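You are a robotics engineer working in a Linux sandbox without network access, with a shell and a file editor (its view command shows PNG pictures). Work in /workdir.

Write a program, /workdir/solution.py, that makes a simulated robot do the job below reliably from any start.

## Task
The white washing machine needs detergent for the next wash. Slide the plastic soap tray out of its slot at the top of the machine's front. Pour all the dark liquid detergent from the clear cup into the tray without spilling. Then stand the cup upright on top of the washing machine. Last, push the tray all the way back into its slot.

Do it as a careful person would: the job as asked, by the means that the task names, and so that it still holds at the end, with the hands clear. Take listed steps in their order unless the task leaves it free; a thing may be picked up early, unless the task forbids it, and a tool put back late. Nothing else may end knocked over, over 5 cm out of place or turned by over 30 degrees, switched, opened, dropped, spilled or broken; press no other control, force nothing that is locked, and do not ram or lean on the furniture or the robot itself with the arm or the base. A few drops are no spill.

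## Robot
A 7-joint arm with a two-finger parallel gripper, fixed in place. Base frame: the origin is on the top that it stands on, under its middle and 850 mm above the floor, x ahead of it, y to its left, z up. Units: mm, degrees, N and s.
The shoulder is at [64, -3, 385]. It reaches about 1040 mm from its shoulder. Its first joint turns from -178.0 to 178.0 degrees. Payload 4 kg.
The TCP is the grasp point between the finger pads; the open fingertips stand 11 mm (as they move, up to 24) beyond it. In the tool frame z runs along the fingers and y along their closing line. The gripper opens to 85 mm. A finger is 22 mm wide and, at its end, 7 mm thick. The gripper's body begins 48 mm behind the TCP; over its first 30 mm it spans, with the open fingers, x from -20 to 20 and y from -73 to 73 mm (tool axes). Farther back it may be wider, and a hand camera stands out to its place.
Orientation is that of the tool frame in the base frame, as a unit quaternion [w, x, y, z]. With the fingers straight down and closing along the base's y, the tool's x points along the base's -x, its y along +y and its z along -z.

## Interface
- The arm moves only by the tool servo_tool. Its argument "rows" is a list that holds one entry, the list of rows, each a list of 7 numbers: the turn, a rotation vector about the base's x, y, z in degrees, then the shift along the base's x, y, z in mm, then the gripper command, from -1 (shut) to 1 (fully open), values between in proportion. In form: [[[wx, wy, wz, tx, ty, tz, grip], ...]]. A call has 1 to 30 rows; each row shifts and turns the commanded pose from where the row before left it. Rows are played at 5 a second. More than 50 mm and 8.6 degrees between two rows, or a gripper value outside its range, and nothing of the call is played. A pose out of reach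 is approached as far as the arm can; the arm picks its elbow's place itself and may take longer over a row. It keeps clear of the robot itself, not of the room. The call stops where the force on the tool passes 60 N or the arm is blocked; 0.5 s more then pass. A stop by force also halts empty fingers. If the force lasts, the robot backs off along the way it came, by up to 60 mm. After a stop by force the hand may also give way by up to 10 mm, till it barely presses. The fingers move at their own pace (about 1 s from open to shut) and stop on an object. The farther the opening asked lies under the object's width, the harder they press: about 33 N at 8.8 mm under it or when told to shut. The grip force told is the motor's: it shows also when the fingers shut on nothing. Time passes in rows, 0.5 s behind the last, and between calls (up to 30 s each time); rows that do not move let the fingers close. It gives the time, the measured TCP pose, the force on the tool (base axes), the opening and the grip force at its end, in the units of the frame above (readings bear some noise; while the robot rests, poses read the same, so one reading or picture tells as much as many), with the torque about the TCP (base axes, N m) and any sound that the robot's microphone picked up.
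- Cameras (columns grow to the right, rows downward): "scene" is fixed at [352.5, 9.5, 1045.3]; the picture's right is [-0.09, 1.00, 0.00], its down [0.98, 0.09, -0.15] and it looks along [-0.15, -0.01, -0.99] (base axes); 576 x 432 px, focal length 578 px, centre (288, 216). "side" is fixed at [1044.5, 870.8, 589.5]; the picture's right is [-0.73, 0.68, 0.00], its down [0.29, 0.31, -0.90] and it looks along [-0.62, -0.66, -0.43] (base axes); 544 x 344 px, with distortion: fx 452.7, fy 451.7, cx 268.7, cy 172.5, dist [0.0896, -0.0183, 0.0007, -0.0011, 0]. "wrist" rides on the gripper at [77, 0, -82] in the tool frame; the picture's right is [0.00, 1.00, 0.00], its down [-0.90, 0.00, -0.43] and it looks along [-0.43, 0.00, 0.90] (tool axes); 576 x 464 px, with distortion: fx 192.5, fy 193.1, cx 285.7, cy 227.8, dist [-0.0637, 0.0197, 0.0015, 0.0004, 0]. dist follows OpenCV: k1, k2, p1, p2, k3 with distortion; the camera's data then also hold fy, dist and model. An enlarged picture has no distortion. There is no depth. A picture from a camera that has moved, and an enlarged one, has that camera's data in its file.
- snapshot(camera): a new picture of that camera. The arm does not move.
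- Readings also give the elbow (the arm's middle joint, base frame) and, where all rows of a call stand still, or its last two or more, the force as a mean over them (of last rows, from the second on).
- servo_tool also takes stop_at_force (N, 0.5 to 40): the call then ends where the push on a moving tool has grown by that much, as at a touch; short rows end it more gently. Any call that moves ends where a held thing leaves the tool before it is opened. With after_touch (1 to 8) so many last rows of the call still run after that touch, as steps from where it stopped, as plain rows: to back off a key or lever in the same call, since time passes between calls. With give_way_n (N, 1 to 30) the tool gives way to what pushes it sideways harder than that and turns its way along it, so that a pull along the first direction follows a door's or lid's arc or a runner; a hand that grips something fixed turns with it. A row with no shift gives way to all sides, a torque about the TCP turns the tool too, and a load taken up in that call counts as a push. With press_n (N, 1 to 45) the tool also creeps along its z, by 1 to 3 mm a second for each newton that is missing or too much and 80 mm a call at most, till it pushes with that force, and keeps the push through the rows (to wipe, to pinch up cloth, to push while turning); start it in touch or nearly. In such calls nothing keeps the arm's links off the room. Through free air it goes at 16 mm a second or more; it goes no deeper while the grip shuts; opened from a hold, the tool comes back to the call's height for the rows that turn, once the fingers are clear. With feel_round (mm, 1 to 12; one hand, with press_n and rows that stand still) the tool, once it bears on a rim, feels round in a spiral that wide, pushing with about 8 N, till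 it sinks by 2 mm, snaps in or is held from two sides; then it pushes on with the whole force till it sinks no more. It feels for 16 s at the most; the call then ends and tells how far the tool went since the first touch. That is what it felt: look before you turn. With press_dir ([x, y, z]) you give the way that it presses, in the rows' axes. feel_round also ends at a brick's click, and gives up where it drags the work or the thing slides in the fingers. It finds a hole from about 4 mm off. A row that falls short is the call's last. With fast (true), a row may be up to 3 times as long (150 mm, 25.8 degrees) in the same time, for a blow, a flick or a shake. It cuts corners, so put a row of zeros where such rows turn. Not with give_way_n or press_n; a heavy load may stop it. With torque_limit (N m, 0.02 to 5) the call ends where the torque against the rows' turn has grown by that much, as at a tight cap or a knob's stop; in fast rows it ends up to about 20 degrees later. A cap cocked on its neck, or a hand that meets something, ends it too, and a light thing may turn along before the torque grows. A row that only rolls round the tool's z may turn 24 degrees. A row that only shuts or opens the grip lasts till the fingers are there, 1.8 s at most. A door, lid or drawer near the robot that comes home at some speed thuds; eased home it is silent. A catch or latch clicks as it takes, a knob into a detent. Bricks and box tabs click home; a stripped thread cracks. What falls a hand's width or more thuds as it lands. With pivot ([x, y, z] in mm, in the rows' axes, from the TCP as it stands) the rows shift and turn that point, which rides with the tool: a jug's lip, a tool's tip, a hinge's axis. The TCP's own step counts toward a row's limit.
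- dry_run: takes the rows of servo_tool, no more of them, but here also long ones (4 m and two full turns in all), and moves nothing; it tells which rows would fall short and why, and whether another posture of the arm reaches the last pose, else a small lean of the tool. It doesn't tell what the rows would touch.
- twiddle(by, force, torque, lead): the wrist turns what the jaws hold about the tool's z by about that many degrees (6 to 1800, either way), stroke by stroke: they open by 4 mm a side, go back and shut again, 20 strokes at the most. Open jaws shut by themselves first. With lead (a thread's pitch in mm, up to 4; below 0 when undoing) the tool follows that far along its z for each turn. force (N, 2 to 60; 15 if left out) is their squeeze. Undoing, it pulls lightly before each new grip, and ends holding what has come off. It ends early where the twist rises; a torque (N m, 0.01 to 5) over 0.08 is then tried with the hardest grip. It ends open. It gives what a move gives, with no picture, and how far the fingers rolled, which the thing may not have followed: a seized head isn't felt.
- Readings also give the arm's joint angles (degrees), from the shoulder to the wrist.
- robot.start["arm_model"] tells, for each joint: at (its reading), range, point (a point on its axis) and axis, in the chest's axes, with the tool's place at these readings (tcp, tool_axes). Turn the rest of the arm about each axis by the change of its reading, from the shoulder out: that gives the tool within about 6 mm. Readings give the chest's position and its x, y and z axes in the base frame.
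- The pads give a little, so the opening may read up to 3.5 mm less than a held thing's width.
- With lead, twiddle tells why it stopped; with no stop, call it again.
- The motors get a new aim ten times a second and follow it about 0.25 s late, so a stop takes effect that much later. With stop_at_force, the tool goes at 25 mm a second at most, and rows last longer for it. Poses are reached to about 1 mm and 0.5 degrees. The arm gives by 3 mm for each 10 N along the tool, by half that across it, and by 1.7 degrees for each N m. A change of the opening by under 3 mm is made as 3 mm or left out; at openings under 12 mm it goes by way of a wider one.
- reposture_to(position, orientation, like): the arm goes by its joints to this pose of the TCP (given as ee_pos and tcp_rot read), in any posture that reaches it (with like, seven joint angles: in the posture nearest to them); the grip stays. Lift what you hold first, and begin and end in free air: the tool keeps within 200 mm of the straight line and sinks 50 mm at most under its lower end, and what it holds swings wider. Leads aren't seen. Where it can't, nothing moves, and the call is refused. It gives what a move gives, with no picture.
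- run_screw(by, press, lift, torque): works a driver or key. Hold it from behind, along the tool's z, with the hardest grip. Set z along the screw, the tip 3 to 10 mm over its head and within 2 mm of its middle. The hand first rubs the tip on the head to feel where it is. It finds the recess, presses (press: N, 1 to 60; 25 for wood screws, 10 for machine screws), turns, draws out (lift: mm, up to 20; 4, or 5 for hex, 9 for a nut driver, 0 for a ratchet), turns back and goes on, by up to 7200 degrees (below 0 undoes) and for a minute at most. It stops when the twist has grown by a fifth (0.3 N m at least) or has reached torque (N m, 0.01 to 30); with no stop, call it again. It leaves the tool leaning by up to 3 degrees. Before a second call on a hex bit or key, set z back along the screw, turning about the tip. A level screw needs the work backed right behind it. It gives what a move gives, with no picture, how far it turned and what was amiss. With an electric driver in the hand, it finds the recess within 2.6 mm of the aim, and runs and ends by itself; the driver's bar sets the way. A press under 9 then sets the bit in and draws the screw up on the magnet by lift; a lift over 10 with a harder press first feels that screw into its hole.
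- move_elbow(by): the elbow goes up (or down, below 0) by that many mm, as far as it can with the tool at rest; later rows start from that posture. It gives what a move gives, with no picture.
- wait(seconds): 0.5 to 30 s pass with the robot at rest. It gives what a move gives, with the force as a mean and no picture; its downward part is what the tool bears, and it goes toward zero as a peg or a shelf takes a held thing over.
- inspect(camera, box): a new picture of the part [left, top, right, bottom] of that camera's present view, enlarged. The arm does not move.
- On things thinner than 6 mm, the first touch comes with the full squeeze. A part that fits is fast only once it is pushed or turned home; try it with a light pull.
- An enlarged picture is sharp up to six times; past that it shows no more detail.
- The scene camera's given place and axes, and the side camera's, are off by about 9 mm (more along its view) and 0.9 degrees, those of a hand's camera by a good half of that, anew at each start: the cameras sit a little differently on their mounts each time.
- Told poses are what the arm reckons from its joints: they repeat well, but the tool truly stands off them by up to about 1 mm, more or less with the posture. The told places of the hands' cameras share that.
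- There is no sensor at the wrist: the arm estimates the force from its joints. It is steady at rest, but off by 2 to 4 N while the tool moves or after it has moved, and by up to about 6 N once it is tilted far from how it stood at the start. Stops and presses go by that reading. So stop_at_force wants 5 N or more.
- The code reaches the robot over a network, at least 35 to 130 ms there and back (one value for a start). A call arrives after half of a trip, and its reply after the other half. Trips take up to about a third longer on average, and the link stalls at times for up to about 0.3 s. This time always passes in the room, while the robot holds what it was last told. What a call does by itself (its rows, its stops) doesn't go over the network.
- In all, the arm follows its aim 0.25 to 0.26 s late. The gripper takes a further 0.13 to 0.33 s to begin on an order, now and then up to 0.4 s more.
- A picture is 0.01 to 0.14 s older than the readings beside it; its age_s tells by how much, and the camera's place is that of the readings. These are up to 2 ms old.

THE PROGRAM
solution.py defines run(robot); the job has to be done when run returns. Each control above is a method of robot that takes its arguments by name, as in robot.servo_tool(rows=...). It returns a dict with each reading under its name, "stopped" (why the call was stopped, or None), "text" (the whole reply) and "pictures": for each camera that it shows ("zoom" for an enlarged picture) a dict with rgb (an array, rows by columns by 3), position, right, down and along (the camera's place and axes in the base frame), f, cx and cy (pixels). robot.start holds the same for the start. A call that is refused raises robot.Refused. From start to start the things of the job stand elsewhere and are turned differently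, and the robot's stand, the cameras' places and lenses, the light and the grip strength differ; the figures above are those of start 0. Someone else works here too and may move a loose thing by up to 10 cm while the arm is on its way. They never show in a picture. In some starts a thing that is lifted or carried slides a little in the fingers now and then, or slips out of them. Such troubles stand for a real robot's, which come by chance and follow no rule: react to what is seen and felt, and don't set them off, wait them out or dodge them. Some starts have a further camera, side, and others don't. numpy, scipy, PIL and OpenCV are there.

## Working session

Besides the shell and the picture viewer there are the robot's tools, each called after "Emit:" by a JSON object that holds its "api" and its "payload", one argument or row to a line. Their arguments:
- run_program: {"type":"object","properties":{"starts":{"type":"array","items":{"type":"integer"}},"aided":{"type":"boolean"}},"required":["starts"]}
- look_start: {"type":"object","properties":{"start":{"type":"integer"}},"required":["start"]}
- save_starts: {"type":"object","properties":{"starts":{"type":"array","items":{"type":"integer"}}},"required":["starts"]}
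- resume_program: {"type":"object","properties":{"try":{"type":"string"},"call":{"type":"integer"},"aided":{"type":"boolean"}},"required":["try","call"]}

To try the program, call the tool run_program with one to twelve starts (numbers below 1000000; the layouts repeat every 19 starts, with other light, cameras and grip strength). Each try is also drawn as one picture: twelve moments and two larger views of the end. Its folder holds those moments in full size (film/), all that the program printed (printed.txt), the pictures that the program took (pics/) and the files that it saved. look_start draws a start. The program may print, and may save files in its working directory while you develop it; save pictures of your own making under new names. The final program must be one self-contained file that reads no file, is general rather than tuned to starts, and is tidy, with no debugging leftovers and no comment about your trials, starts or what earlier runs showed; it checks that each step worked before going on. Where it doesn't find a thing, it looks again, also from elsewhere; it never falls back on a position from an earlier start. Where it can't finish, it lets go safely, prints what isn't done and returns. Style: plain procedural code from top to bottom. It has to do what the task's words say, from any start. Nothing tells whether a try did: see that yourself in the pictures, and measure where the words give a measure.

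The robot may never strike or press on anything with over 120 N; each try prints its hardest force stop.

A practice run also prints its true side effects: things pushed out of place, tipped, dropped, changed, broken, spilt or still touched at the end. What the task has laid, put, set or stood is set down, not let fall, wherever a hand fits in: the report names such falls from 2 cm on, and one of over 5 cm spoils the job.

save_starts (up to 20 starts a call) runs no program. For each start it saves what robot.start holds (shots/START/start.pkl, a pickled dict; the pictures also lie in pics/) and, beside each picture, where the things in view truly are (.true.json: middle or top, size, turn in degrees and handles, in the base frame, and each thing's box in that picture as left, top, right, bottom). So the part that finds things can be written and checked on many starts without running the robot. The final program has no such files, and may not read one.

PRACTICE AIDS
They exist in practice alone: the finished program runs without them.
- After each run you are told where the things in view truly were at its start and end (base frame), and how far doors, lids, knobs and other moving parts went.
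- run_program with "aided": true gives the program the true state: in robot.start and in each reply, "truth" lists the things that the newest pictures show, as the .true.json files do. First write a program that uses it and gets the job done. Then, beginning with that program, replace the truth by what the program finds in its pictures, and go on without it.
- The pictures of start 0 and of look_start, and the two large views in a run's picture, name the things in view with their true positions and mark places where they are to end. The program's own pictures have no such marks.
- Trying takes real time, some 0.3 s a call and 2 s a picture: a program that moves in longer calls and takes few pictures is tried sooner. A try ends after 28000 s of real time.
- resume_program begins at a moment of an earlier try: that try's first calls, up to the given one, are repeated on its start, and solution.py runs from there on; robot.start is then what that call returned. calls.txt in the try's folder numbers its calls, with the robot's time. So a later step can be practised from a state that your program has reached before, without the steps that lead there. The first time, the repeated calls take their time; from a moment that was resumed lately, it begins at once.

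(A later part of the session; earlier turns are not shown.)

```bash
cd /workdir && ls && wc -l src/* && cat src/a_head.py src/b_plan.py
```

```text
ctl.py
exp.py
fake.py
grid.py
kin0.py
lib0.py
mont.py
pics
runs
shots
solution.py
src
start0
t11.py
v
  111 src/a_head.py
  228 src/b_plan.py
   28 src/c_truth.py
  316 src/d_job.py
   27 src/x_exp.py
   47 src/z_debug.py
  757 total
"""Open the washer's soap tray, pour the cup of detergent into it, stand the cup on the washer, shut the tray.

Units are mm, degrees and N. The washer's frame has its origin in the middle of the white top, x to the right
as seen from the front, y to the back and z up. A pose is a position and a rotation matrix in the base frame,
and a path is an array of positions with an array of rotations.
"""
from itertools import product

import cv2
import numpy as np
from scipy import ndimage
from scipy.optimize import least_squares
from scipy.spatial.transform import Rotation

EAST, NORTH, UP = np.eye(3)

# The washer and its tray (washer's frame, tray shut).
TOP_X, TOP_Y = 300.0, 275.0
FACE_Y = -281.0
PANEL_X, PANEL_TOP, PANEL_BACK = (-295.0, -85.0), -24.0, -261.0
HANDLE_X, HANDLE_Y, HANDLE_Z = (-250.0, -130.0), -307.0, (-106.0, -81.0)
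TRAY_X, TRAY_TOP, TRAY_FLOOR = (-277.0, -101.0), -42.0, -110.0
MAIN_COMPARTMENT_X = -232.0
TRAVEL = 200.0
FIRST_PULL = 75.0

# The cup.
CUP_HEIGHT, CUP_FOOT, CUP_RIM, CUP_WALL = 95.0, 31.5, 39.0, 1.8
POUR_TILT = 122.0
CARRY_HEIGHT = 70.0
STAND_OFF = 110.0

# The hand.
FULL_OPENING = 85.2
HAND_BODY = [(0, 0, -72, 30), (0, 0, -115, 40), (0, 0, -155, 40), (0, 0, -200, 40), (0, 0, -250, 43),
             (-38, 0, -92, 24), (-38, 0, -116, 24), (80, 0, -98, 24), (58, 30, -150, 28), (58, -30, -150, 28)]

# Boxes to keep out of: lowest corner, highest corner, rounding.
ROOM = [(-TOP_X, FACE_Y, -900, TOP_X, 300, 0, 0),       # washer
        (-30, -305, -98, 20, FACE_Y, -48, 0),           # its dial
        (-950, -300, -900, -318, 300, 0, 0),            # dryer
        (-660, -330, -105, -590, -300, -40, 0),         # its dial
        (-950, -400, -900, TOP_X, FACE_Y, -180, 0),     # the doors of both
        (-2000, 300, -900, 2000, 900, 2000, 0),         # wall
        (-2000, 150, 400, 250, 300, 2000, 0),           # towel rail
        (315, -400, -900, 2000, 300, 70, 0),            # counter
        (420, -400, 0, 2000, 300, 350, 0)]              # what stands on it
THINGS_ON_TOP = (-TOP_X, -TOP_Y, 0, TOP_X, TOP_Y, CUP_HEIGHT + 5, 0)
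STAND = [(-105, -135, 0, 125, 215, 100, 0),             # plate (base frame)
         (-60, 170, 100, -60, 170, 1300, 35),           # mast
         (60, 0, 100, 60, 0, 385, 60)]                  # the arm's own column


# ---------------------------------------------------------------- geometry

def unit(v):
    v = np.asarray(v, float)
    return v / np.linalg.norm(v, axis=-1, keepdims=True)


def turn(axis, degrees):
    return Rotation.from_rotvec(np.radians(degrees)[..., None] * unit(axis)).as_matrix()


def tool_axes(along, camera_side):
    """The tool's rotation with its fingers along `along` and its camera towards `camera_side`."""
    z = unit(along)
    y = unit(np.cross(z, camera_side))
    return np.column_stack([np.cross(y, z), y, z])


def heading(azimuth, pitch):
    """The unit vector that points at `azimuth` from the x axis and `pitch` below the level."""
    azimuth, pitch = np.radians([azimuth, pitch])
    return np.array([np.cos(azimuth) * np.cos(pitch), np.sin(azimuth) * np.cos(pitch), -np.sin(pitch)])


def azimuth_of(v):
    return np.degrees(np.arctan2(v[..., 1], v[..., 0]))


def wrapped(degrees):
    return (degrees + 180) % 360 - 180


def to_base(washer, points):
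    return washer["origin"] + np.asarray(points, float) @ washer["axes"].T


def to_washer(washer, points):
    return (np.asarray(points, float) - washer["origin"]) @ washer["axes"]


def washer_at(x, y, yaw):
    return {"origin": np.array([x, y, 0.0]), "axes": turn(UP, yaw), "yaw": yaw}


def polyline(corners, rotation, steps):
    """The path through `corners` at a fixed rotation, with `steps` steps to each leg."""
    legs = [np.linspace(a, b, steps + 1)[1:] for a, b in zip(corners, corners[1:])]
    positions = np.vstack([corners[0], *legs])
    return positions, np.tile(rotation, (len(positions), 1, 1))


def cup_radius(height):
    return CUP_FOOT + (CUP_RIM - CUP_FOOT) * height / CUP_HEIGHT


def fingertip_reach(opening):
    return 24 - 13 * (opening / FULL_OPENING) ** 2.6


# ---------------------------------------------------------------- arm model and planning

def arm_model(start):
    model, chest = start["arm_model"], np.array(start["chest position"])
    axes = unit(model["axis"])
    points = np.array(model["point"] + [model["tcp"]]) + chest
    return {"foot": points[0], "links": np.diff(points, axis=0), "axes": axes,
            "skew": np.array([np.cross(np.eye(3), axis) for axis in axes]), "at": np.array(model["at"]),
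            "tool": Rotation.from_matrix(np.array(model["tool_axes"]).T).as_matrix(),
            "range": np.array(model["range"])}


def forward(arm, joints):
    """For rows of joint angles: the joints' points with the TCP last, the joints' axes, the tool's rotation."""
    angles = np.radians(joints - arm["at"])[..., None, None]
    rotation = np.tile(np.eye(3), (len(joints), 1, 1))
    points, axes = [np.tile(arm["foot"], (len(joints), 1))], []
    for j, skew in enumerate(arm["skew"]):
        axes.append(rotation @ arm["axes"][j])
        rotation = rotation @ (np.eye(3) + np.sin(angles[:, j]) * skew + (1 - np.cos(angles[:, j])) * (skew @ skew))
        points.append(points[-1] + rotation @ arm["links"][j])
    return np.stack(points, 1), np.stack(axes, 1), rotation @ arm["tool"]


def inverse(arm, joints, positions, rotations, rounds):
    """Least joint motion to the poses, as the arm's own servo takes it. Gives the joints and the miss in mm."""
    lever = 300.0
    for _ in range(rounds):
        points, axes, tool = forward(arm, joints)
        twist = Rotation.from_matrix(rotations @ tool.transpose(0, 2, 1)).as_rotvec()
        error = np.hstack([(positions - points[:, 7]) / lever, twist])
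        jacobian = np.concatenate([np.cross(axes, points[:, 7:] - points[:, :7]) / lever, axes], 2)
        damped = jacobian.transpose(0, 2, 1) @ jacobian + 1e-3 * np.eye(6)
        step = np.degrees((jacobian @ np.linalg.solve(damped, error[..., None]))[..., 0])
        joints = joints + step * 30 / np.maximum(30, np.abs(step).max(1, keepdims=True))
    return joints, np.linalg.norm(error, axis=1) * lever


def hand_spheres(opening, fingers=True):
    """Spheres (x, y, z, radius) in the tool's frame that cover the hand."""
    half, tip = opening / 2, fingertip_reach(opening)
    side = [(half + 16, tip - 56, 21), (44 + 0.13 * opening, -64 - 0.2 * opening, 21)]
    if fingers:
        side += [(half + 4, tip - 9, 12), (half + 6, tip - 28, 13)]
    return np.array(HAND_BODY + [(0, sign * y, z, r) for y, z, r in side for sign in (1, -1)], float)


def cup_spheres(held):
    """Spheres in the tool's frame that cover the cup, for its foot and axes in that frame."""
    around = turn(UP, np.arange(0, 360, 45.0))[:, :, 0]
    rings = [around * (cup_radius(z) - 6) + z * UP for z in (6, CUP_HEIGHT / 2, CUP_HEIGHT - 6)]
    centres = held["foot"] + np.vstack(rings) @ held["axes"].T
    return np.column_stack([centres, np.full(len(centres), 8.0)])


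def tray_boxes(out):
    return [(PANEL_X[0], FACE_Y - out, -116, PANEL_X[1], PANEL_BACK - out, PANEL_TOP, 0),
            (TRAY_X[0], PANEL_BACK - out, -116, TRAY_X[1], 0, TRAY_TOP, 0),
            (HANDLE_X[0], HANDLE_Y - out, HANDLE_Z[0], HANDLE_X[1], FACE_Y - out, HANDLE_Z[1], 0)]


def box_gap(centres, radii, boxes):
    gap = np.full(len(centres), np.inf)
    x, y, z = np.ascontiguousarray(centres.transpose(2, 0, 1), np.float32)
    for x0, y0, z0, x1, y1, z1, rounding in boxes:
        squared = (x - x.clip(x0, x1)) ** 2 + (y - y.clip(y0, y1)) ** 2 + (z - z.clip(z0, z1)) ** 2
        gap = np.minimum(gap, (np.sqrt(squared) - radii).min(1) - rounding)
    return gap


def clearance(job, joints, spheres, boxes):
    """For rows of joint angles: the least gap from the arm and the hand's spheres to the room and `boxes`."""
    points, _, tool = forward(job["arm"], joints)
    shoulder, elbow, wrist = points[:, 1:2], points[:, 3:4], points[:, 5:6]
    share = np.linspace(0, 1, 6)[1:, None]
    hand = points[:, 7:] + spheres[:, :3] @ tool.transpose(0, 2, 1)
    centres = np.concatenate([shoulder + share * (elbow - shoulder), elbow + share * (wrist - elbow), hand], 1)
    radii = np.concatenate([[60, 55, 55, 60, 68, 58, 52, 48, 50, 55], spheres[:, 3]])
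    return np.min([box_gap(to_washer(job["washer"], centres), radii, ROOM + boxes),
                   box_gap(centres, radii, STAND[:2]),
                   box_gap(centres[:, 5:], radii[5:], STAND[2:])], 0)


def rate(job, joints, positions, rotations, spheres, boxes):
    """Play paths on the model from the given joints. Gives the joints at their ends and a cost for each,
    which grows near obstacles, joint limits and singular postures and is infinite where a path can't be done."""
    arm, count, length = job["arm"], *positions.shape[:2]
    track = np.repeat(joints[:, None], length + 1, 1)
    alive = np.arange(count)
    for k in range(length):
        if len(alive):
            before = track[alive, k]
            after, miss = inverse(arm, before, positions[alive, k], rotations[alive, k], 3)
            track[alive, k + 1] = after
            inside = (after > arm["range"][:, 0] + 5) & (after < arm["range"][:, 1] - 5)
            alive = alive[(miss < 2) & inside.all(1) & (np.abs(after - before).max(1) < 25)]
    cost = np.full(count, np.inf)
    if len(alive):
        used = track[alive, 1:]
        gap = clearance(job, used.reshape(-1, 7), spheres, boxes).reshape(len(alive), length).min(1)
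        free = np.minimum(used - arm["range"][:, 0], arm["range"][:, 1] - used).min((1, 2))
        stretch = used[:, :, 3].min(1)
        jump = np.abs(np.diff(track[alive], axis=1)).max((1, 2))
        cost[alive] = np.where(gap > 4, 0, np.inf) + (
            4 * (1 - gap / 30).clip(0) ** 2 + 4 * (1 - free / 22).clip(0) ** 2
            + 4 * (1 - stretch / 45).clip(0) ** 2 + 2 * (jump / 12 - 1).clip(0) ** 2)
    return track[:, -1], cost


def stacked(paths):
    return np.array([path[0] for path in paths]), np.array([path[1] for path in paths])


def postures(job, paths, costs, spheres, boxes):
    """Ways to do any of the paths, cheapest first: (cost, the path's index, first joints, last joints)."""
    arm, now = job["arm"], joints_now(job)
    positions, rotations = stacked(paths)
    seeds = np.array([[-0.5 * swing, 55, -swing, 80, roll, bend, 0] for swing in range(-80, 81, 20)
                      for roll, bend in ((70, 60), (-70, 60), (70, -60), (-70, -60))], float)
    index = np.repeat(np.arange(len(paths)), len(seeds))
    first = np.tile(seeds, (len(paths), 1))
    first[:, 0] += azimuth_of(positions[index, 0] - 300 * rotations[index, 0, :, 2] - arm["foot"])
    first = wrapped(inverse(arm, first, positions[index, 0], rotations[index, 0], 25)[0])
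    last, cost = rate(job, first, positions[index], rotations[index], spheres, boxes)
    cost += np.array(costs)[index] + np.abs(first - now).sum(1) / 500 + np.abs(first[:, 2]) / 120
    return [(cost[i], index[i], first[i], last[i]) for i in np.argsort(cost) if np.isfinite(cost[i])]


def route(job, goal, spheres, boxes):
    """Joint waypoints from here to `goal`, straight or by one detour, that keep clear. None if there are none."""
    arm, here = job["arm"], joints_now(job)
    share = np.linspace(0, 1, 17)[:, None]
    end_gaps = clearance(job, np.array([here, goal]), spheres, boxes)
    random = np.random.default_rng(0)
    for spread, count in ((0, 1), (15, 200), (35, 400), (60, 800)):
        vias = (here + goal) / 2 + spread * (random.normal(size=(count, 7)) - 0.7 * np.eye(7)[1])
        vias = vias.clip(arm["range"][:, 0] + 8, arm["range"][:, 1] - 8)[:, None]
        tracks = np.concatenate([here + share * (vias - here), vias + share[1:] * (goal - vias)], 1)
        gaps = clearance(job, tracks.reshape(-1, 7), spheres, boxes).reshape(count, -1)
        from_ends = [np.abs(tracks - end).max(2) for end in (here, goal)]
        wanted = np.min([gap - 3 + 0.5 * far for gap, far in zip(end_gaps, from_ends)], 0).clip(None, 35)
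        length = np.linalg.norm(vias[:, 0] - here, axis=1) + np.linalg.norm(vias[:, 0] - goal, axis=1)
        clear = np.flatnonzero((gaps >= wanted).all(1))
        if len(clear):
            corners = [here, vias[clear[length[clear].argmin()], 0], goal] if spread else [here, goal]
            return [a + (b - a) * part for a, b in zip(corners, corners[1:])
                    for part in np.linspace(0, 1, 2 + int(np.abs(b - a).max() / 60))[1:]]
    return None


# ---------------------------------------------------------------- moving

def joints_now(job):
    return np.array(job["reading"]["joint angles"])


def pose_now(job):
    w, x, y, z = job["reading"]["tcp_rot"]
    return np.array(job["reading"]["ee_pos"]), Rotation.from_quat([x, y, z, w]).as_matrix()


def play(job, rows, **options):
    """Play rows of (turn, shift) with the present grip. Tells whether they all ran."""
    grip = 2 * job["opening"] / FULL_OPENING - 1
    rows = [[float(value) for value in row] + [float(grip)] for row in rows]
    for begin in range(0, len(rows), 30):
        job["reading"] = job["robot"].servo_tool(rows=[rows[begin:begin + 30]], **options)
        if job["reading"]["stopped"]:
            job["aim"] = pose_now(job)
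            return False
    return True


def follow(job, positions, rotations, step=25.0, swing=5.0, **options):
    """Lead the tool through the poses by at most `step` mm and `swing` degrees a row."""
    position, rotation = job["aim"]
    rows = []
    for next_position, next_rotation in zip(positions, rotations):
        shift = next_position - position
        twist = np.degrees(Rotation.from_matrix(next_rotation @ rotation.T).as_rotvec())
        parts = max(1, int(np.ceil(max(np.linalg.norm(shift) / step, np.linalg.norm(twist) / swing))))
        rows += [np.concatenate([twist, shift]) / parts] * parts
        position, rotation = next_position, next_rotation
    job["aim"] = position, rotation
    return play(job, rows, **options)


def move(job, position, rotation, **options):
    return follow(job, [position], [rotation], **options)


def shift(job, by, **options):
    position, rotation = job["aim"]
    return move(job, position + by, rotation, **options)


def set_opening(job, opening):
    job["opening"] = opening
    play(job, [np.zeros(6)] * 3)
    return job["reading"]["grip_width"]


def go_to_best(job, ways, paths):
    """Bring the empty hand through free air to the start of the best path that it can get to. Gives that path."""
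    boxes = [THINGS_ON_TOP] + tray_boxes(job["tray_out"])
    tried = []
    for _, index, goal, _ in ways:
        if len(tried) == 12 or any(np.abs(goal - other).max() < 25 for other in tried):
            continue
        tried.append(goal)
        waypoints = route(job, goal, hand_spheres(job["opening"]), boxes)
        if waypoints is None:
            continue
        points, _, tools = forward(job["arm"], np.array(waypoints))
        try:
            for joints, position, tool in zip(waypoints, points[:, 7], tools):
                x, y, z, w = Rotation.from_matrix(tool).as_quat().tolist()
                job["reading"] = job["robot"].reposture_to(position=position.tolist(), orientation=[w, x, y, z],
                                                           like=joints.tolist())
                job["aim"] = pose_now(job)
                if job["reading"]["stopped"]:
                    raise RuntimeError("the arm met something on its way")
        except job["robot"].Refused:
            continue
        return paths[index]
    raise RuntimeError("the arm has no clear way to where it must work")
```

```bash
cd /workdir && cat src/d_job.py src/c_truth.py src/z_debug.py
```

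```text
# ---------------------------------------------------------------- the tray

def leaning_tool(job, inward, sideways):
    """Fingers down and the camera away from the washer, leant towards its front and along it."""
    return job["washer"]["axes"] @ turn(EAST, inward) @ turn(NORTH, sideways) @ tool_axes(-UP, -NORTH)


def go_over_tray(job):
    """Bring the wrist camera over the tray, with the white top behind the open fingers."""
    paths, costs = [], []
    for sideways in (0, -12, 12):
        tool = leaning_tool(job, 0, sideways)
        spot = to_base(job["washer"], (np.mean(HANDLE_X), -225 - job["tray_out"] / 2, -40)) - 215 * tool[:, 2]
        paths.append(polyline([spot], tool, 1))
        costs.append(abs(sideways) / 12)
    go_to_best(job, postures(job, paths, costs, hand_spheres(FULL_OPENING), [THINGS_ON_TOP]), paths)
    set_opening(job, FULL_OPENING)


def handle_grip(slant, pitch, camera_side):
    """A pinch on the handle's top and lower edge, with the upper fingertip just off the tray's front.
    Gives the TCP and the tool's rotation in the washer's frame, and the closing line's lean from the vertical."""
    along = heading(90 - slant, pitch)
    closing = unit(np.cross(EAST, along))
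    tool = tool_axes(along, camera_side * np.cross(closing, along))
    upper_y = FACE_Y - 1.5 - 7 * closing[1]
    y = upper_y - fingertip_reach(30) * along[1] - 15 * closing[1] - 11 * abs(tool[1, 0])
    z = np.mean(HANDLE_Z) + closing[1] / closing[2] * ((upper_y + HANDLE_Y) / 2 - y)
    return np.array([np.mean(HANDLE_X) - 0.6 * slant, y, z]), tool, np.degrees(np.arcsin(closing[1]))


def pull_handle(job):
    """Pinch the handle and draw the tray off its catch, if the arm reaches, far enough to get in behind its front."""
    washer, out = job["washer"], job["tray_out"]
    paths, costs = [], []
    for slant, pitch, camera_side in product(range(-55, 56, 10), range(3, 32, 7), (-1, 1)):
        grip, tool, lean = handle_grip(slant, pitch, camera_side)
        for end in (FIRST_PULL, 25) if out < 10 else (FIRST_PULL,):
            corners = [grip - out * NORTH - 45 * tool[:, 2], grip - out * NORTH,
                       grip - end * NORTH, grip - end * NORTH - 35 * tool[:, 2]]
            paths.append(polyline(to_base(washer, corners), washer["axes"] @ tool, 3))
            costs.append(lean / 8 + (2.5 if end < FIRST_PULL else 0) if lean < 34 else np.inf)
    set_opening(job, 45)
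    corners, tools = go_to_best(job, postures(job, paths, costs, hand_spheres(45, False), [THINGS_ON_TOP]), paths)
    ready, grip, pulled, away = corners[::3]
    tool = tools[0]
    move(job, ready, tool)
    move(job, grip, tool, step=5, stop_at_force=12)
    if 18 < set_opening(job, 0) < 40:
        PULLTEST(job, tool)
        move(job, pulled, tool, step=5)
    set_opening(job, 45)
    move(job, away, tool, step=10)


def draw_tray_out(job):
    """Reach into the main compartment with shut fingers and slide the tray to the end of its runners."""
    washer, out = job["washer"], job["tray_out"]
    paths, costs = [], []
    for inward in (15, 25):
        for sideways in (0, -15, 15, -30, 30):
            tool = leaning_tool(job, inward, sideways)
            tip = np.array([MAIN_COMPARTMENT_X, PANEL_BACK - out + 24 + 0.6 * inward, TRAY_TOP - 14])
            inside = to_base(washer, tip) - fingertip_reach(0) * tool[:, 2]
            drawn = inside - (TRAVEL - out + 10) * washer["axes"][:, 1]
            paths.append(polyline([inside - 90 * tool[:, 2], inside, drawn, drawn - 90 * tool[:, 2]], tool, 4))
            costs.append(abs(sideways) / 40 + inward / 40)
    set_opening(job, 0)
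    corners, tools = go_to_best(job, postures(job, paths, costs, hand_spheres(0, False), [THINGS_ON_TOP]), paths)
    ready, inside, drawn, _ = corners[::4]
    tool, outward = tools[0], -washer["axes"][:, 1]
    move(job, ready, tool)
    if move(job, inside, tool, step=5, stop_at_force=10):
        if move(job, drawn - 35 * outward, tool, step=5, stop_at_force=25):
            move(job, drawn + 12 * outward, tool, step=2.5, stop_at_force=10)
        shift(job, -12 * outward, step=5)
    shift(job, -90 * tool[:, 2])


def push_tray_home(job):
    """Push on the tray's front with shut fingers until it is home."""
    washer, out = job["washer"], job["tray_out"]
    inward_way = washer["axes"][:, 1]
    paths, costs = [], []
    for inward in (28, 38, 50):
        for sideways in (0, -15, 15, -30, 30, -45, 45):
            tool = leaning_tool(job, inward, sideways)
            home = to_base(washer, (np.mean(PANEL_X), FACE_Y, -50)) - tool @ [-11, 0, fingertip_reach(0)]
            before = home - (out + 25) * inward_way
            paths.append(polyline([before + 70 * UP, before, home, home - 40 * inward_way + 70 * UP], tool, 5))
            costs.append(abs(sideways) / 40 + abs(inward - 38) / 30)
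    set_opening(job, 0)
    corners, tools = go_to_best(job, postures(job, paths, costs, hand_spheres(0, False), [THINGS_ON_TOP]), paths)
    ready, before, home, _ = corners[::5]
    tool = tools[0]
    move(job, ready, tool)
    if move(job, before, tool, step=5, stop_at_force=10):
        move(job, home - 15 * inward_way, tool, step=5, stop_at_force=30)
        move(job, home + 25 * inward_way, tool, step=2, stop_at_force=25)
    back = pose_now(job)[0] - 40 * inward_way
    follow(job, [back, back + 70 * UP], [tool, tool], step=15)


def open_tray(job):
    for _ in range(6):
        if job["tray_out"] > TRAVEL - 12:
            return
        if job["tray_out"] < FIRST_PULL - 15:
            pull_handle(job)
        else:
            draw_tray_out(job)
        measure_tray(job)
    raise RuntimeError("the tray does not come out")


def shut_tray(job):
    for _ in range(3):
        push_tray_home(job)
        measure_tray(job)
        if job["tray_out"] < 3:
            return
    raise RuntimeError("the tray does not go home")


# ---------------------------------------------------------------- the cup

def upright_tool(held, azimuth):
    """The tool's rotation that holds the cup upright, with the fingers pointing to `azimuth`."""
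    level = held["axes"].T
    return turn(UP, azimuth - azimuth_of(level[:, 2])) @ level


def carry_path(job, start, start_azimuth, end, end_azimuth, held):
    """Round the arm's foot from one TCP position to another, with the cup upright and high above the top."""
    foot = job["arm"]["foot"] * [1, 1, 0]
    bearings = azimuth_of(np.array([start, end]) - foot)
    sweep = wrapped(bearings[1] - bearings[0])
    swing = sweep + wrapped(end_azimuth - bearings[1]) - wrapped(start_azimuth - bearings[0])
    share = np.linspace(0, 1, 21)
    radii = np.interp(share, [0, 1], [np.linalg.norm((p - foot)[:2]) for p in (start, end)])
    tools = turn(UP, swing * share) @ upright_tool(held, start_azimuth)
    high = foot + radii[:, None] * turn(UP, bearings[0] + sweep * share)[:, :, 0]
    high[:, 2] = CARRY_HEIGHT - (tools[0] @ held["foot"])[2]
    rise, sink = np.linspace(start, high[0], 3)[1:-1], np.linspace(high[-1], end, 4)[1:]
    return np.vstack([rise, high, sink]), np.concatenate([tools[:1], tools, tools[[-1] * 3]])


def pour_path(job, held, azimuth, side, swing, floor):
    """Tip the cup to `side` of the fingers' way with its lip over the main compartment and nothing under `floor`.
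    The whole turns by `swing` about the vertical meanwhile. Gives the path and the lip's height as it pours."""
    tilts = np.linspace(0, POUR_TILT, 17)
    upright, way = upright_tool(held, azimuth), heading(azimuth + side, 0)
    spins = turn(UP, swing * tilts / POUR_TILT)
    tools = spins @ turn(np.cross(UP, way), tilts) @ upright
    lips = tools @ (held["foot"] + upright.T @ (CUP_HEIGHT * UP + CUP_RIM * way))
    spheres = np.vstack([hand_spheres(72)[len(HAND_BODY):], cup_spheres(held)])
    lowest = (tools[:, 2] @ spheres[:, :3].T - spheres[:, 3]).min(1)
    target = to_base(job["washer"], (MAIN_COMPARTMENT_X, (PANEL_BACK - job["tray_out"] - TOP_Y) / 2, 0))
    positions = target - lips - 8 * (spins @ way)
    positions[:, 2] = floor - lowest
    return (positions, tools), (positions + lips)[(tilts > 60) & (tilts < 105), 2].mean()


def plan_pour(job, joints, held):
    """The cheapest way from a posture with the cup in hand to the tray: (cost, carrying path, pouring path)."""
    points, _, tools = forward(job["arm"], joints[None])
    start, start_azimuth = points[0, 7], azimuth_of(tools[0, :, 2])
    spheres = np.vstack([hand_spheres(72), cup_spheres(held)])
    boxes = tray_boxes(job["tray_out"]) + job["clutter"]
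    tray = to_base(job["washer"], (MAIN_COMPARTMENT_X, -370, 0))
    azimuths = azimuth_of(tray - job["arm"]["foot"]) + np.arange(-125, 126, 25)
    above = tray + (CARRY_HEIGHT - (upright_tool(held, 0) @ held["foot"])[2]) * UP
    carries = [carry_path(job, start, start_azimuth, above, azimuth, held) for azimuth in azimuths]
    arrived, carry_costs = rate(job, np.tile(joints, (len(carries), 1)), *stacked(carries), spheres, boxes)
    options = []
    for i in np.flatnonzero(np.isfinite(carry_costs)):
        for side in (-80, -55, -30, 0, 30, 55, 80):
            for swing in (-40, 0, 40):
                for floor in (-22, -2, 18):
                    (positions, tools), lip = pour_path(job, held, azimuths[i], side, swing, floor)
                    lead = np.linspace(above, [*positions[0, :2], above[2]], 3)[1:]
                    lead = np.vstack([lead, np.linspace(lead[-1], positions[0], 3)[1:-1]])
                    path = np.vstack([lead, positions]), np.concatenate([tools[[0] * len(lead)], tools])
                    options.append((i, path, carry_costs[i] + lip / 15 + abs(swing) / 80 + (side / 80) ** 2))
    if not options:
        return np.inf, None, None
    which, paths, costs = zip(*options)
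    costs = rate(job, arrived[list(which)], *stacked(paths), spheres, boxes)[1] + costs
    best = costs.argmin()
    return costs[best], carries[which[best]], paths[best]


def grasp_pose(cup, azimuth, pitch):
    """The TCP and the tool's rotation for a grasp round the cup's waist that keeps its rim off the palm."""
    tool = tool_axes(heading(azimuth, pitch), UP)
    return cup + np.interp(pitch, [20, 30, 42], [58, 66, 72]) * UP - 5 * tool[:, 2], tool


def held_as_grasped(cup, position, tool):
    return {"foot": tool.T @ (cup - position), "axes": tool.T}


def go_before_cup(job, cup):
    """Choose a grasp from which the cup can also be poured, and go before the cup. Gives its azimuth and pitch."""
    bearing = azimuth_of(cup - job["arm"]["foot"])
    grasps = [(bearing + off, pitch) for off in range(-120, 121, 15) for pitch in (20, 30, 42)]
    paths, costs = [], []
    for azimuth, pitch in grasps:
        position, tool = grasp_pose(cup, azimuth, pitch)
        near = position - STAND_OFF * tool[:, 2]
        paths.append(polyline([near * [1, 1, 0] + 185 * UP, near, position, position + CARRY_HEIGHT * UP], tool, 3))
        costs.append(pitch / 12 + abs(azimuth - bearing) / 200)
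    boxes = tray_boxes(job["tray_out"]) + job["clutter"]
    ways, tried = [], []
    for cost, index, first, last in postures(job, paths, costs, hand_spheres(FULL_OPENING), boxes):
        if len(ways) == 4 or len(tried) == 30:
            break
        if all(np.abs(first - other).max() > 25 for other in tried):
            tried.append(first)
            cost += plan_pour(job, last, held_as_grasped(cup, *grasp_pose(cup, *grasps[index])))[0]
            if np.isfinite(cost):
                ways.append((cost, index, first, last))
    set_opening(job, FULL_OPENING)
    return go_to_best(job, sorted(ways, key=lambda way: way[0]), grasps)


def take_cup(job):
    """Find the cup, close in on it while watching it, grip it and lift it. Gives its pose in the tool's frame."""
    for _ in range(6):
        cup = find_cup(job)
        azimuth, pitch = go_before_cup(job, cup)
        for short in (STAND_OFF, 55, 0):
            seen = cup_from_wrist(job, cup)
            if seen is None or np.linalg.norm(seen - cup) > (35 if short else 6):
                break
            cup = seen
            position, tool = grasp_pose(cup, azimuth, pitch)
            if not move(job, position - short * tool[:, 2], tool, step=20 if short == STAND_OFF else 5,
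                        **({} if short == STAND_OFF else {"stop_at_force": 8})):
                break
        else:
            seen = cup_from_wrist(job, cup)
            if seen is not None and np.linalg.norm(seen - cup) < 6 and 62 < set_opening(job, 0) < 82:
                held = held_as_grasped(seen, *pose_now(job))
                shift(job, 25 * UP, step=5)
                if job["reading"]["grip_width"] > 55:
                    return held
        back_off(job)
    raise RuntimeError("the cup could not be taken")


def back_off(job):
    """Open the hand and take it back and up, clear of the cup."""
    set_opening(job, FULL_OPENING)
    position, tool = pose_now(job)
    back = position - np.clip((130 - position[2]) / -tool[2, 2], 0, 70) * tool[:, 2]
    follow(job, [back, [*back[:2], max(back[2], 185)]], [tool, tool], step=12)


def pour(job, held):
    cost, carry, tip = plan_pour(job, joints_now(job), held)
    print("pour cost", cost)
    if not np.isfinite(cost):
        raise RuntimeError("the arm can't bring the cup over the tray")
    DEBUG(job, "lift")
    follow(job, *carry, step=20)
    DEBUG(job, "carried")
    follow(job, tip[0][:10], tip[1][:10], step=15, swing=4)
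    follow(job, tip[0][10:], tip[1][10:], step=10, swing=1.3)
    job["reading"] = job["robot"].wait(seconds=10)
    DEBUG(job, "pour")
    follow(job, tip[0][::-1], tip[1][::-1], step=15, swing=4)


def stand_cup(job, held):
    """Carry the cup to a free place near the middle of the top, lower it until it stands, and let go."""
    start, tool = pose_now(job)
    boxes = tray_boxes(job["tray_out"]) + job["clutter"]
    carries, landings, costs = [], [], []
    for x in range(-210, 211, 60):
        for y in range(-180, 181, 60):
            place = to_base(job["washer"], (x, y, 0))
            room = box_gap(np.array([[[x, y, 20]]]), np.array([CUP_RIM]), job["clutter"])[0]
            for off in (0, -30, 30, -60, 60, -90, 90) if room > 40 else ():
                azimuth = azimuth_of(place - job["arm"]["foot"]) + off
                end_tool = upright_tool(held, azimuth)
                end = place - end_tool @ held["foot"]
                back = end - 70 * end_tool[:, 2]
                carries.append(carry_path(job, start, azimuth_of(tool[:, 2]), end + 30 * UP, azimuth, held))
                landings.append(polyline([end + 30 * UP, end, back, [*back[:2], 185]], end_tool, 3))
                costs.append(np.hypot(x, y) / 150 + abs(off) / 200 + max(0, 130 - room) / 40)
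    joints = np.tile(joints_now(job), (len(carries), 1))
    joints, carry_costs = rate(job, joints, *stacked(carries), np.vstack([hand_spheres(72), cup_spheres(held)]), boxes)
    costs = rate(job, joints, *stacked(landings), hand_spheres(FULL_OPENING), boxes)[1] + carry_costs + costs
    best = costs.argmin()
    print("place cost", costs[best])
    if not np.isfinite(costs[best]):
        raise RuntimeError("the arm reaches no free place for the cup")
    follow(job, *carries[best], step=20)
    DEBUG(job, "place")
    shift(job, -45 * UP, step=1.5, stop_at_force=6)
    back_off(job)
    DEBUG(job, "place")


def run(robot):
    job = {"robot": robot, "reading": robot.start, "arm": arm_model(robot.start), "opening": FULL_OPENING,
           "tray_out": 0.0, "clutter": []}
    job["aim"] = pose_now(job)
    locate_washer(job)
    open_tray(job)
    held = take_cup(job)
    pour(job, held)
    stand_cup(job, held)
    shut_tray(job)

def thing(r, name):
    return [t for t in r["truth"] if name in t["name"]]

def locate_washer(job):
    t = thing(job["robot"].start, "washer top")[0]
    job["washer"] = washer_at(t["top"][0], t["top"][1], t["yaw"])
    job["cup0"] = thing(job["robot"].start, "cup")[0]
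    measure_tray(job)

def measure_tray(job):
    go_over_tray(job)
    r = job["robot"].snapshot(camera="wrist"); KEEP(job, r, "tray")
    job["tray_out"] = thing(r, "soap")[0]["now"]
    if "once" not in job:
        job["once"] = 1
        KEEP(job, job["robot"].inspect(camera="wrist", box=[150, 220, 426, 442]), "fingers")
    print("tray out", job["tray_out"])

def find_cup(job):
    r = job["robot"].snapshot(camera="scene"); KEEP(job, r, "scene")
    t = (thing(r, "cup") or [job["cup0"]])[0]
    return np.array(t["centre"]) * [1, 1, 0]

def cup_from_wrist(job, cup):
    r = job["robot"].snapshot(camera="wrist"); KEEP(job, r, "cup")
    t = thing(r, "cup")
    return np.array(t[0]["centre"]) * [1, 1, 0] if t else None

import pickle as _pk, time as _time, builtins as _b
_N = [0]
def KEEP(job, r, tag):
    _N[0] += 1
    pic = list(r["pictures"].values())[0]
    _pk.dump(dict(pic=pic, truth=r.get("truth"), r={k: v for k, v in job["reading"].items() if k not in ("pictures", "truth")},
                  washer=job.get("washer")), open(f"k{_N[0]:03d}_{tag}.pkl", "wb"))
def DEBUG(job, tag):
    r = job["robot"].snapshot(camera="wrist"); KEEP(job, r, tag)
    print(tag, [{k: v for k, v in t.items() if k != "box"} for t in r.get("truth", []) if "cup" in t["name"]])
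    if SIDE and tag == "pour" and "side" in job["robot"].start["pictures"]:
        pic = job["robot"].start["pictures"]["side"]
        d = to_base(job["washer"], (-220, -370, 10)) - pic["position"]; z = d @ pic["along"]
        u, v, h = pic["cx"] + pic["f"] * (d @ pic["right"]) / z, pic["cy"] + pic["f"] * (d @ pic["down"]) / z, 200 * pic["f"] / z
        job["robot"].inspect(camera="side", box=[int(max(0, u - h)), int(max(0, v - h * .63)), int(min(544, u + h)), int(min(344, v + h * .63))])
SIDE = False
class _Log:
    def __init__(s, robot): s.r = robot; s.start = robot.start; s.Refused = robot.Refused; s.t = _time.process_time()
    def __getattr__(s, name):
        def call(**kw):
            cpu = _time.process_time() - s.t
            try: r = getattr(s.r, name)(**kw)
            except s.Refused as e:
                print("REFUSED", name, e); s.t = _time.process_time(); raise
            s.t = _time.process_time()
            if "ee_pos" in r:
                import sys
                f = sys._getframe(1); names = []
                while f and len(names) < 6:
                    if f.f_code.co_name not in ("play", "follow", "move", "shift", "call"): names.append(f.f_code.co_name)
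                    f = f.f_back
                extra = {k: v for k, v in r.items() if k not in ('stopped','text','time_s','ee_pos','tcp_rot','force','ft_torque','grip_width','grip_force','joint angles','elbow',"joints allow a turn about the tool's z of",'chest position','chest axes','truth','pictures','mean force') and not k.startswith("stopped in")}
                dev = " dev %.0f" % np.abs(np.array(kw["like"]) - r["joint angles"]).max() if "like" in kw else ""
                print(f"{r['time_s']:6.1f} {names[1]}/{names[0]} {name[:5]} p{r['ee_pos']} F{r['force']} w{r['grip_width']}/{r['grip_force']} q{[round(x) for x in r['joint angles']]}{dev}", (r["stopped"] or "")[:70], extra or "", f"cpu {cpu:.1f}" if cpu > 1 else "")
            return r
        return call
_run = run
def run(robot):
    _run(_Log(robot))
def PULLTEST(job, tool):
    n = job["washer"]["axes"][:, 1]; f0 = np.array(job["reading"]["force"]); p0 = pose_now(job)[0]; out = []
    if job["tray_out"] > 3: return
    for i in range(14):
        shift(job, -2.5 * n, step=2.5); out.append(round(float((job["reading"]["force"] - f0) @ n)))
        if (p0 - pose_now(job)[0]) @ n > 9: break
    print("CATCH", out, "grip", job["reading"]["grip_force"], "lean", np.degrees(np.arccos(abs(tool[2, 1]))).round())
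```

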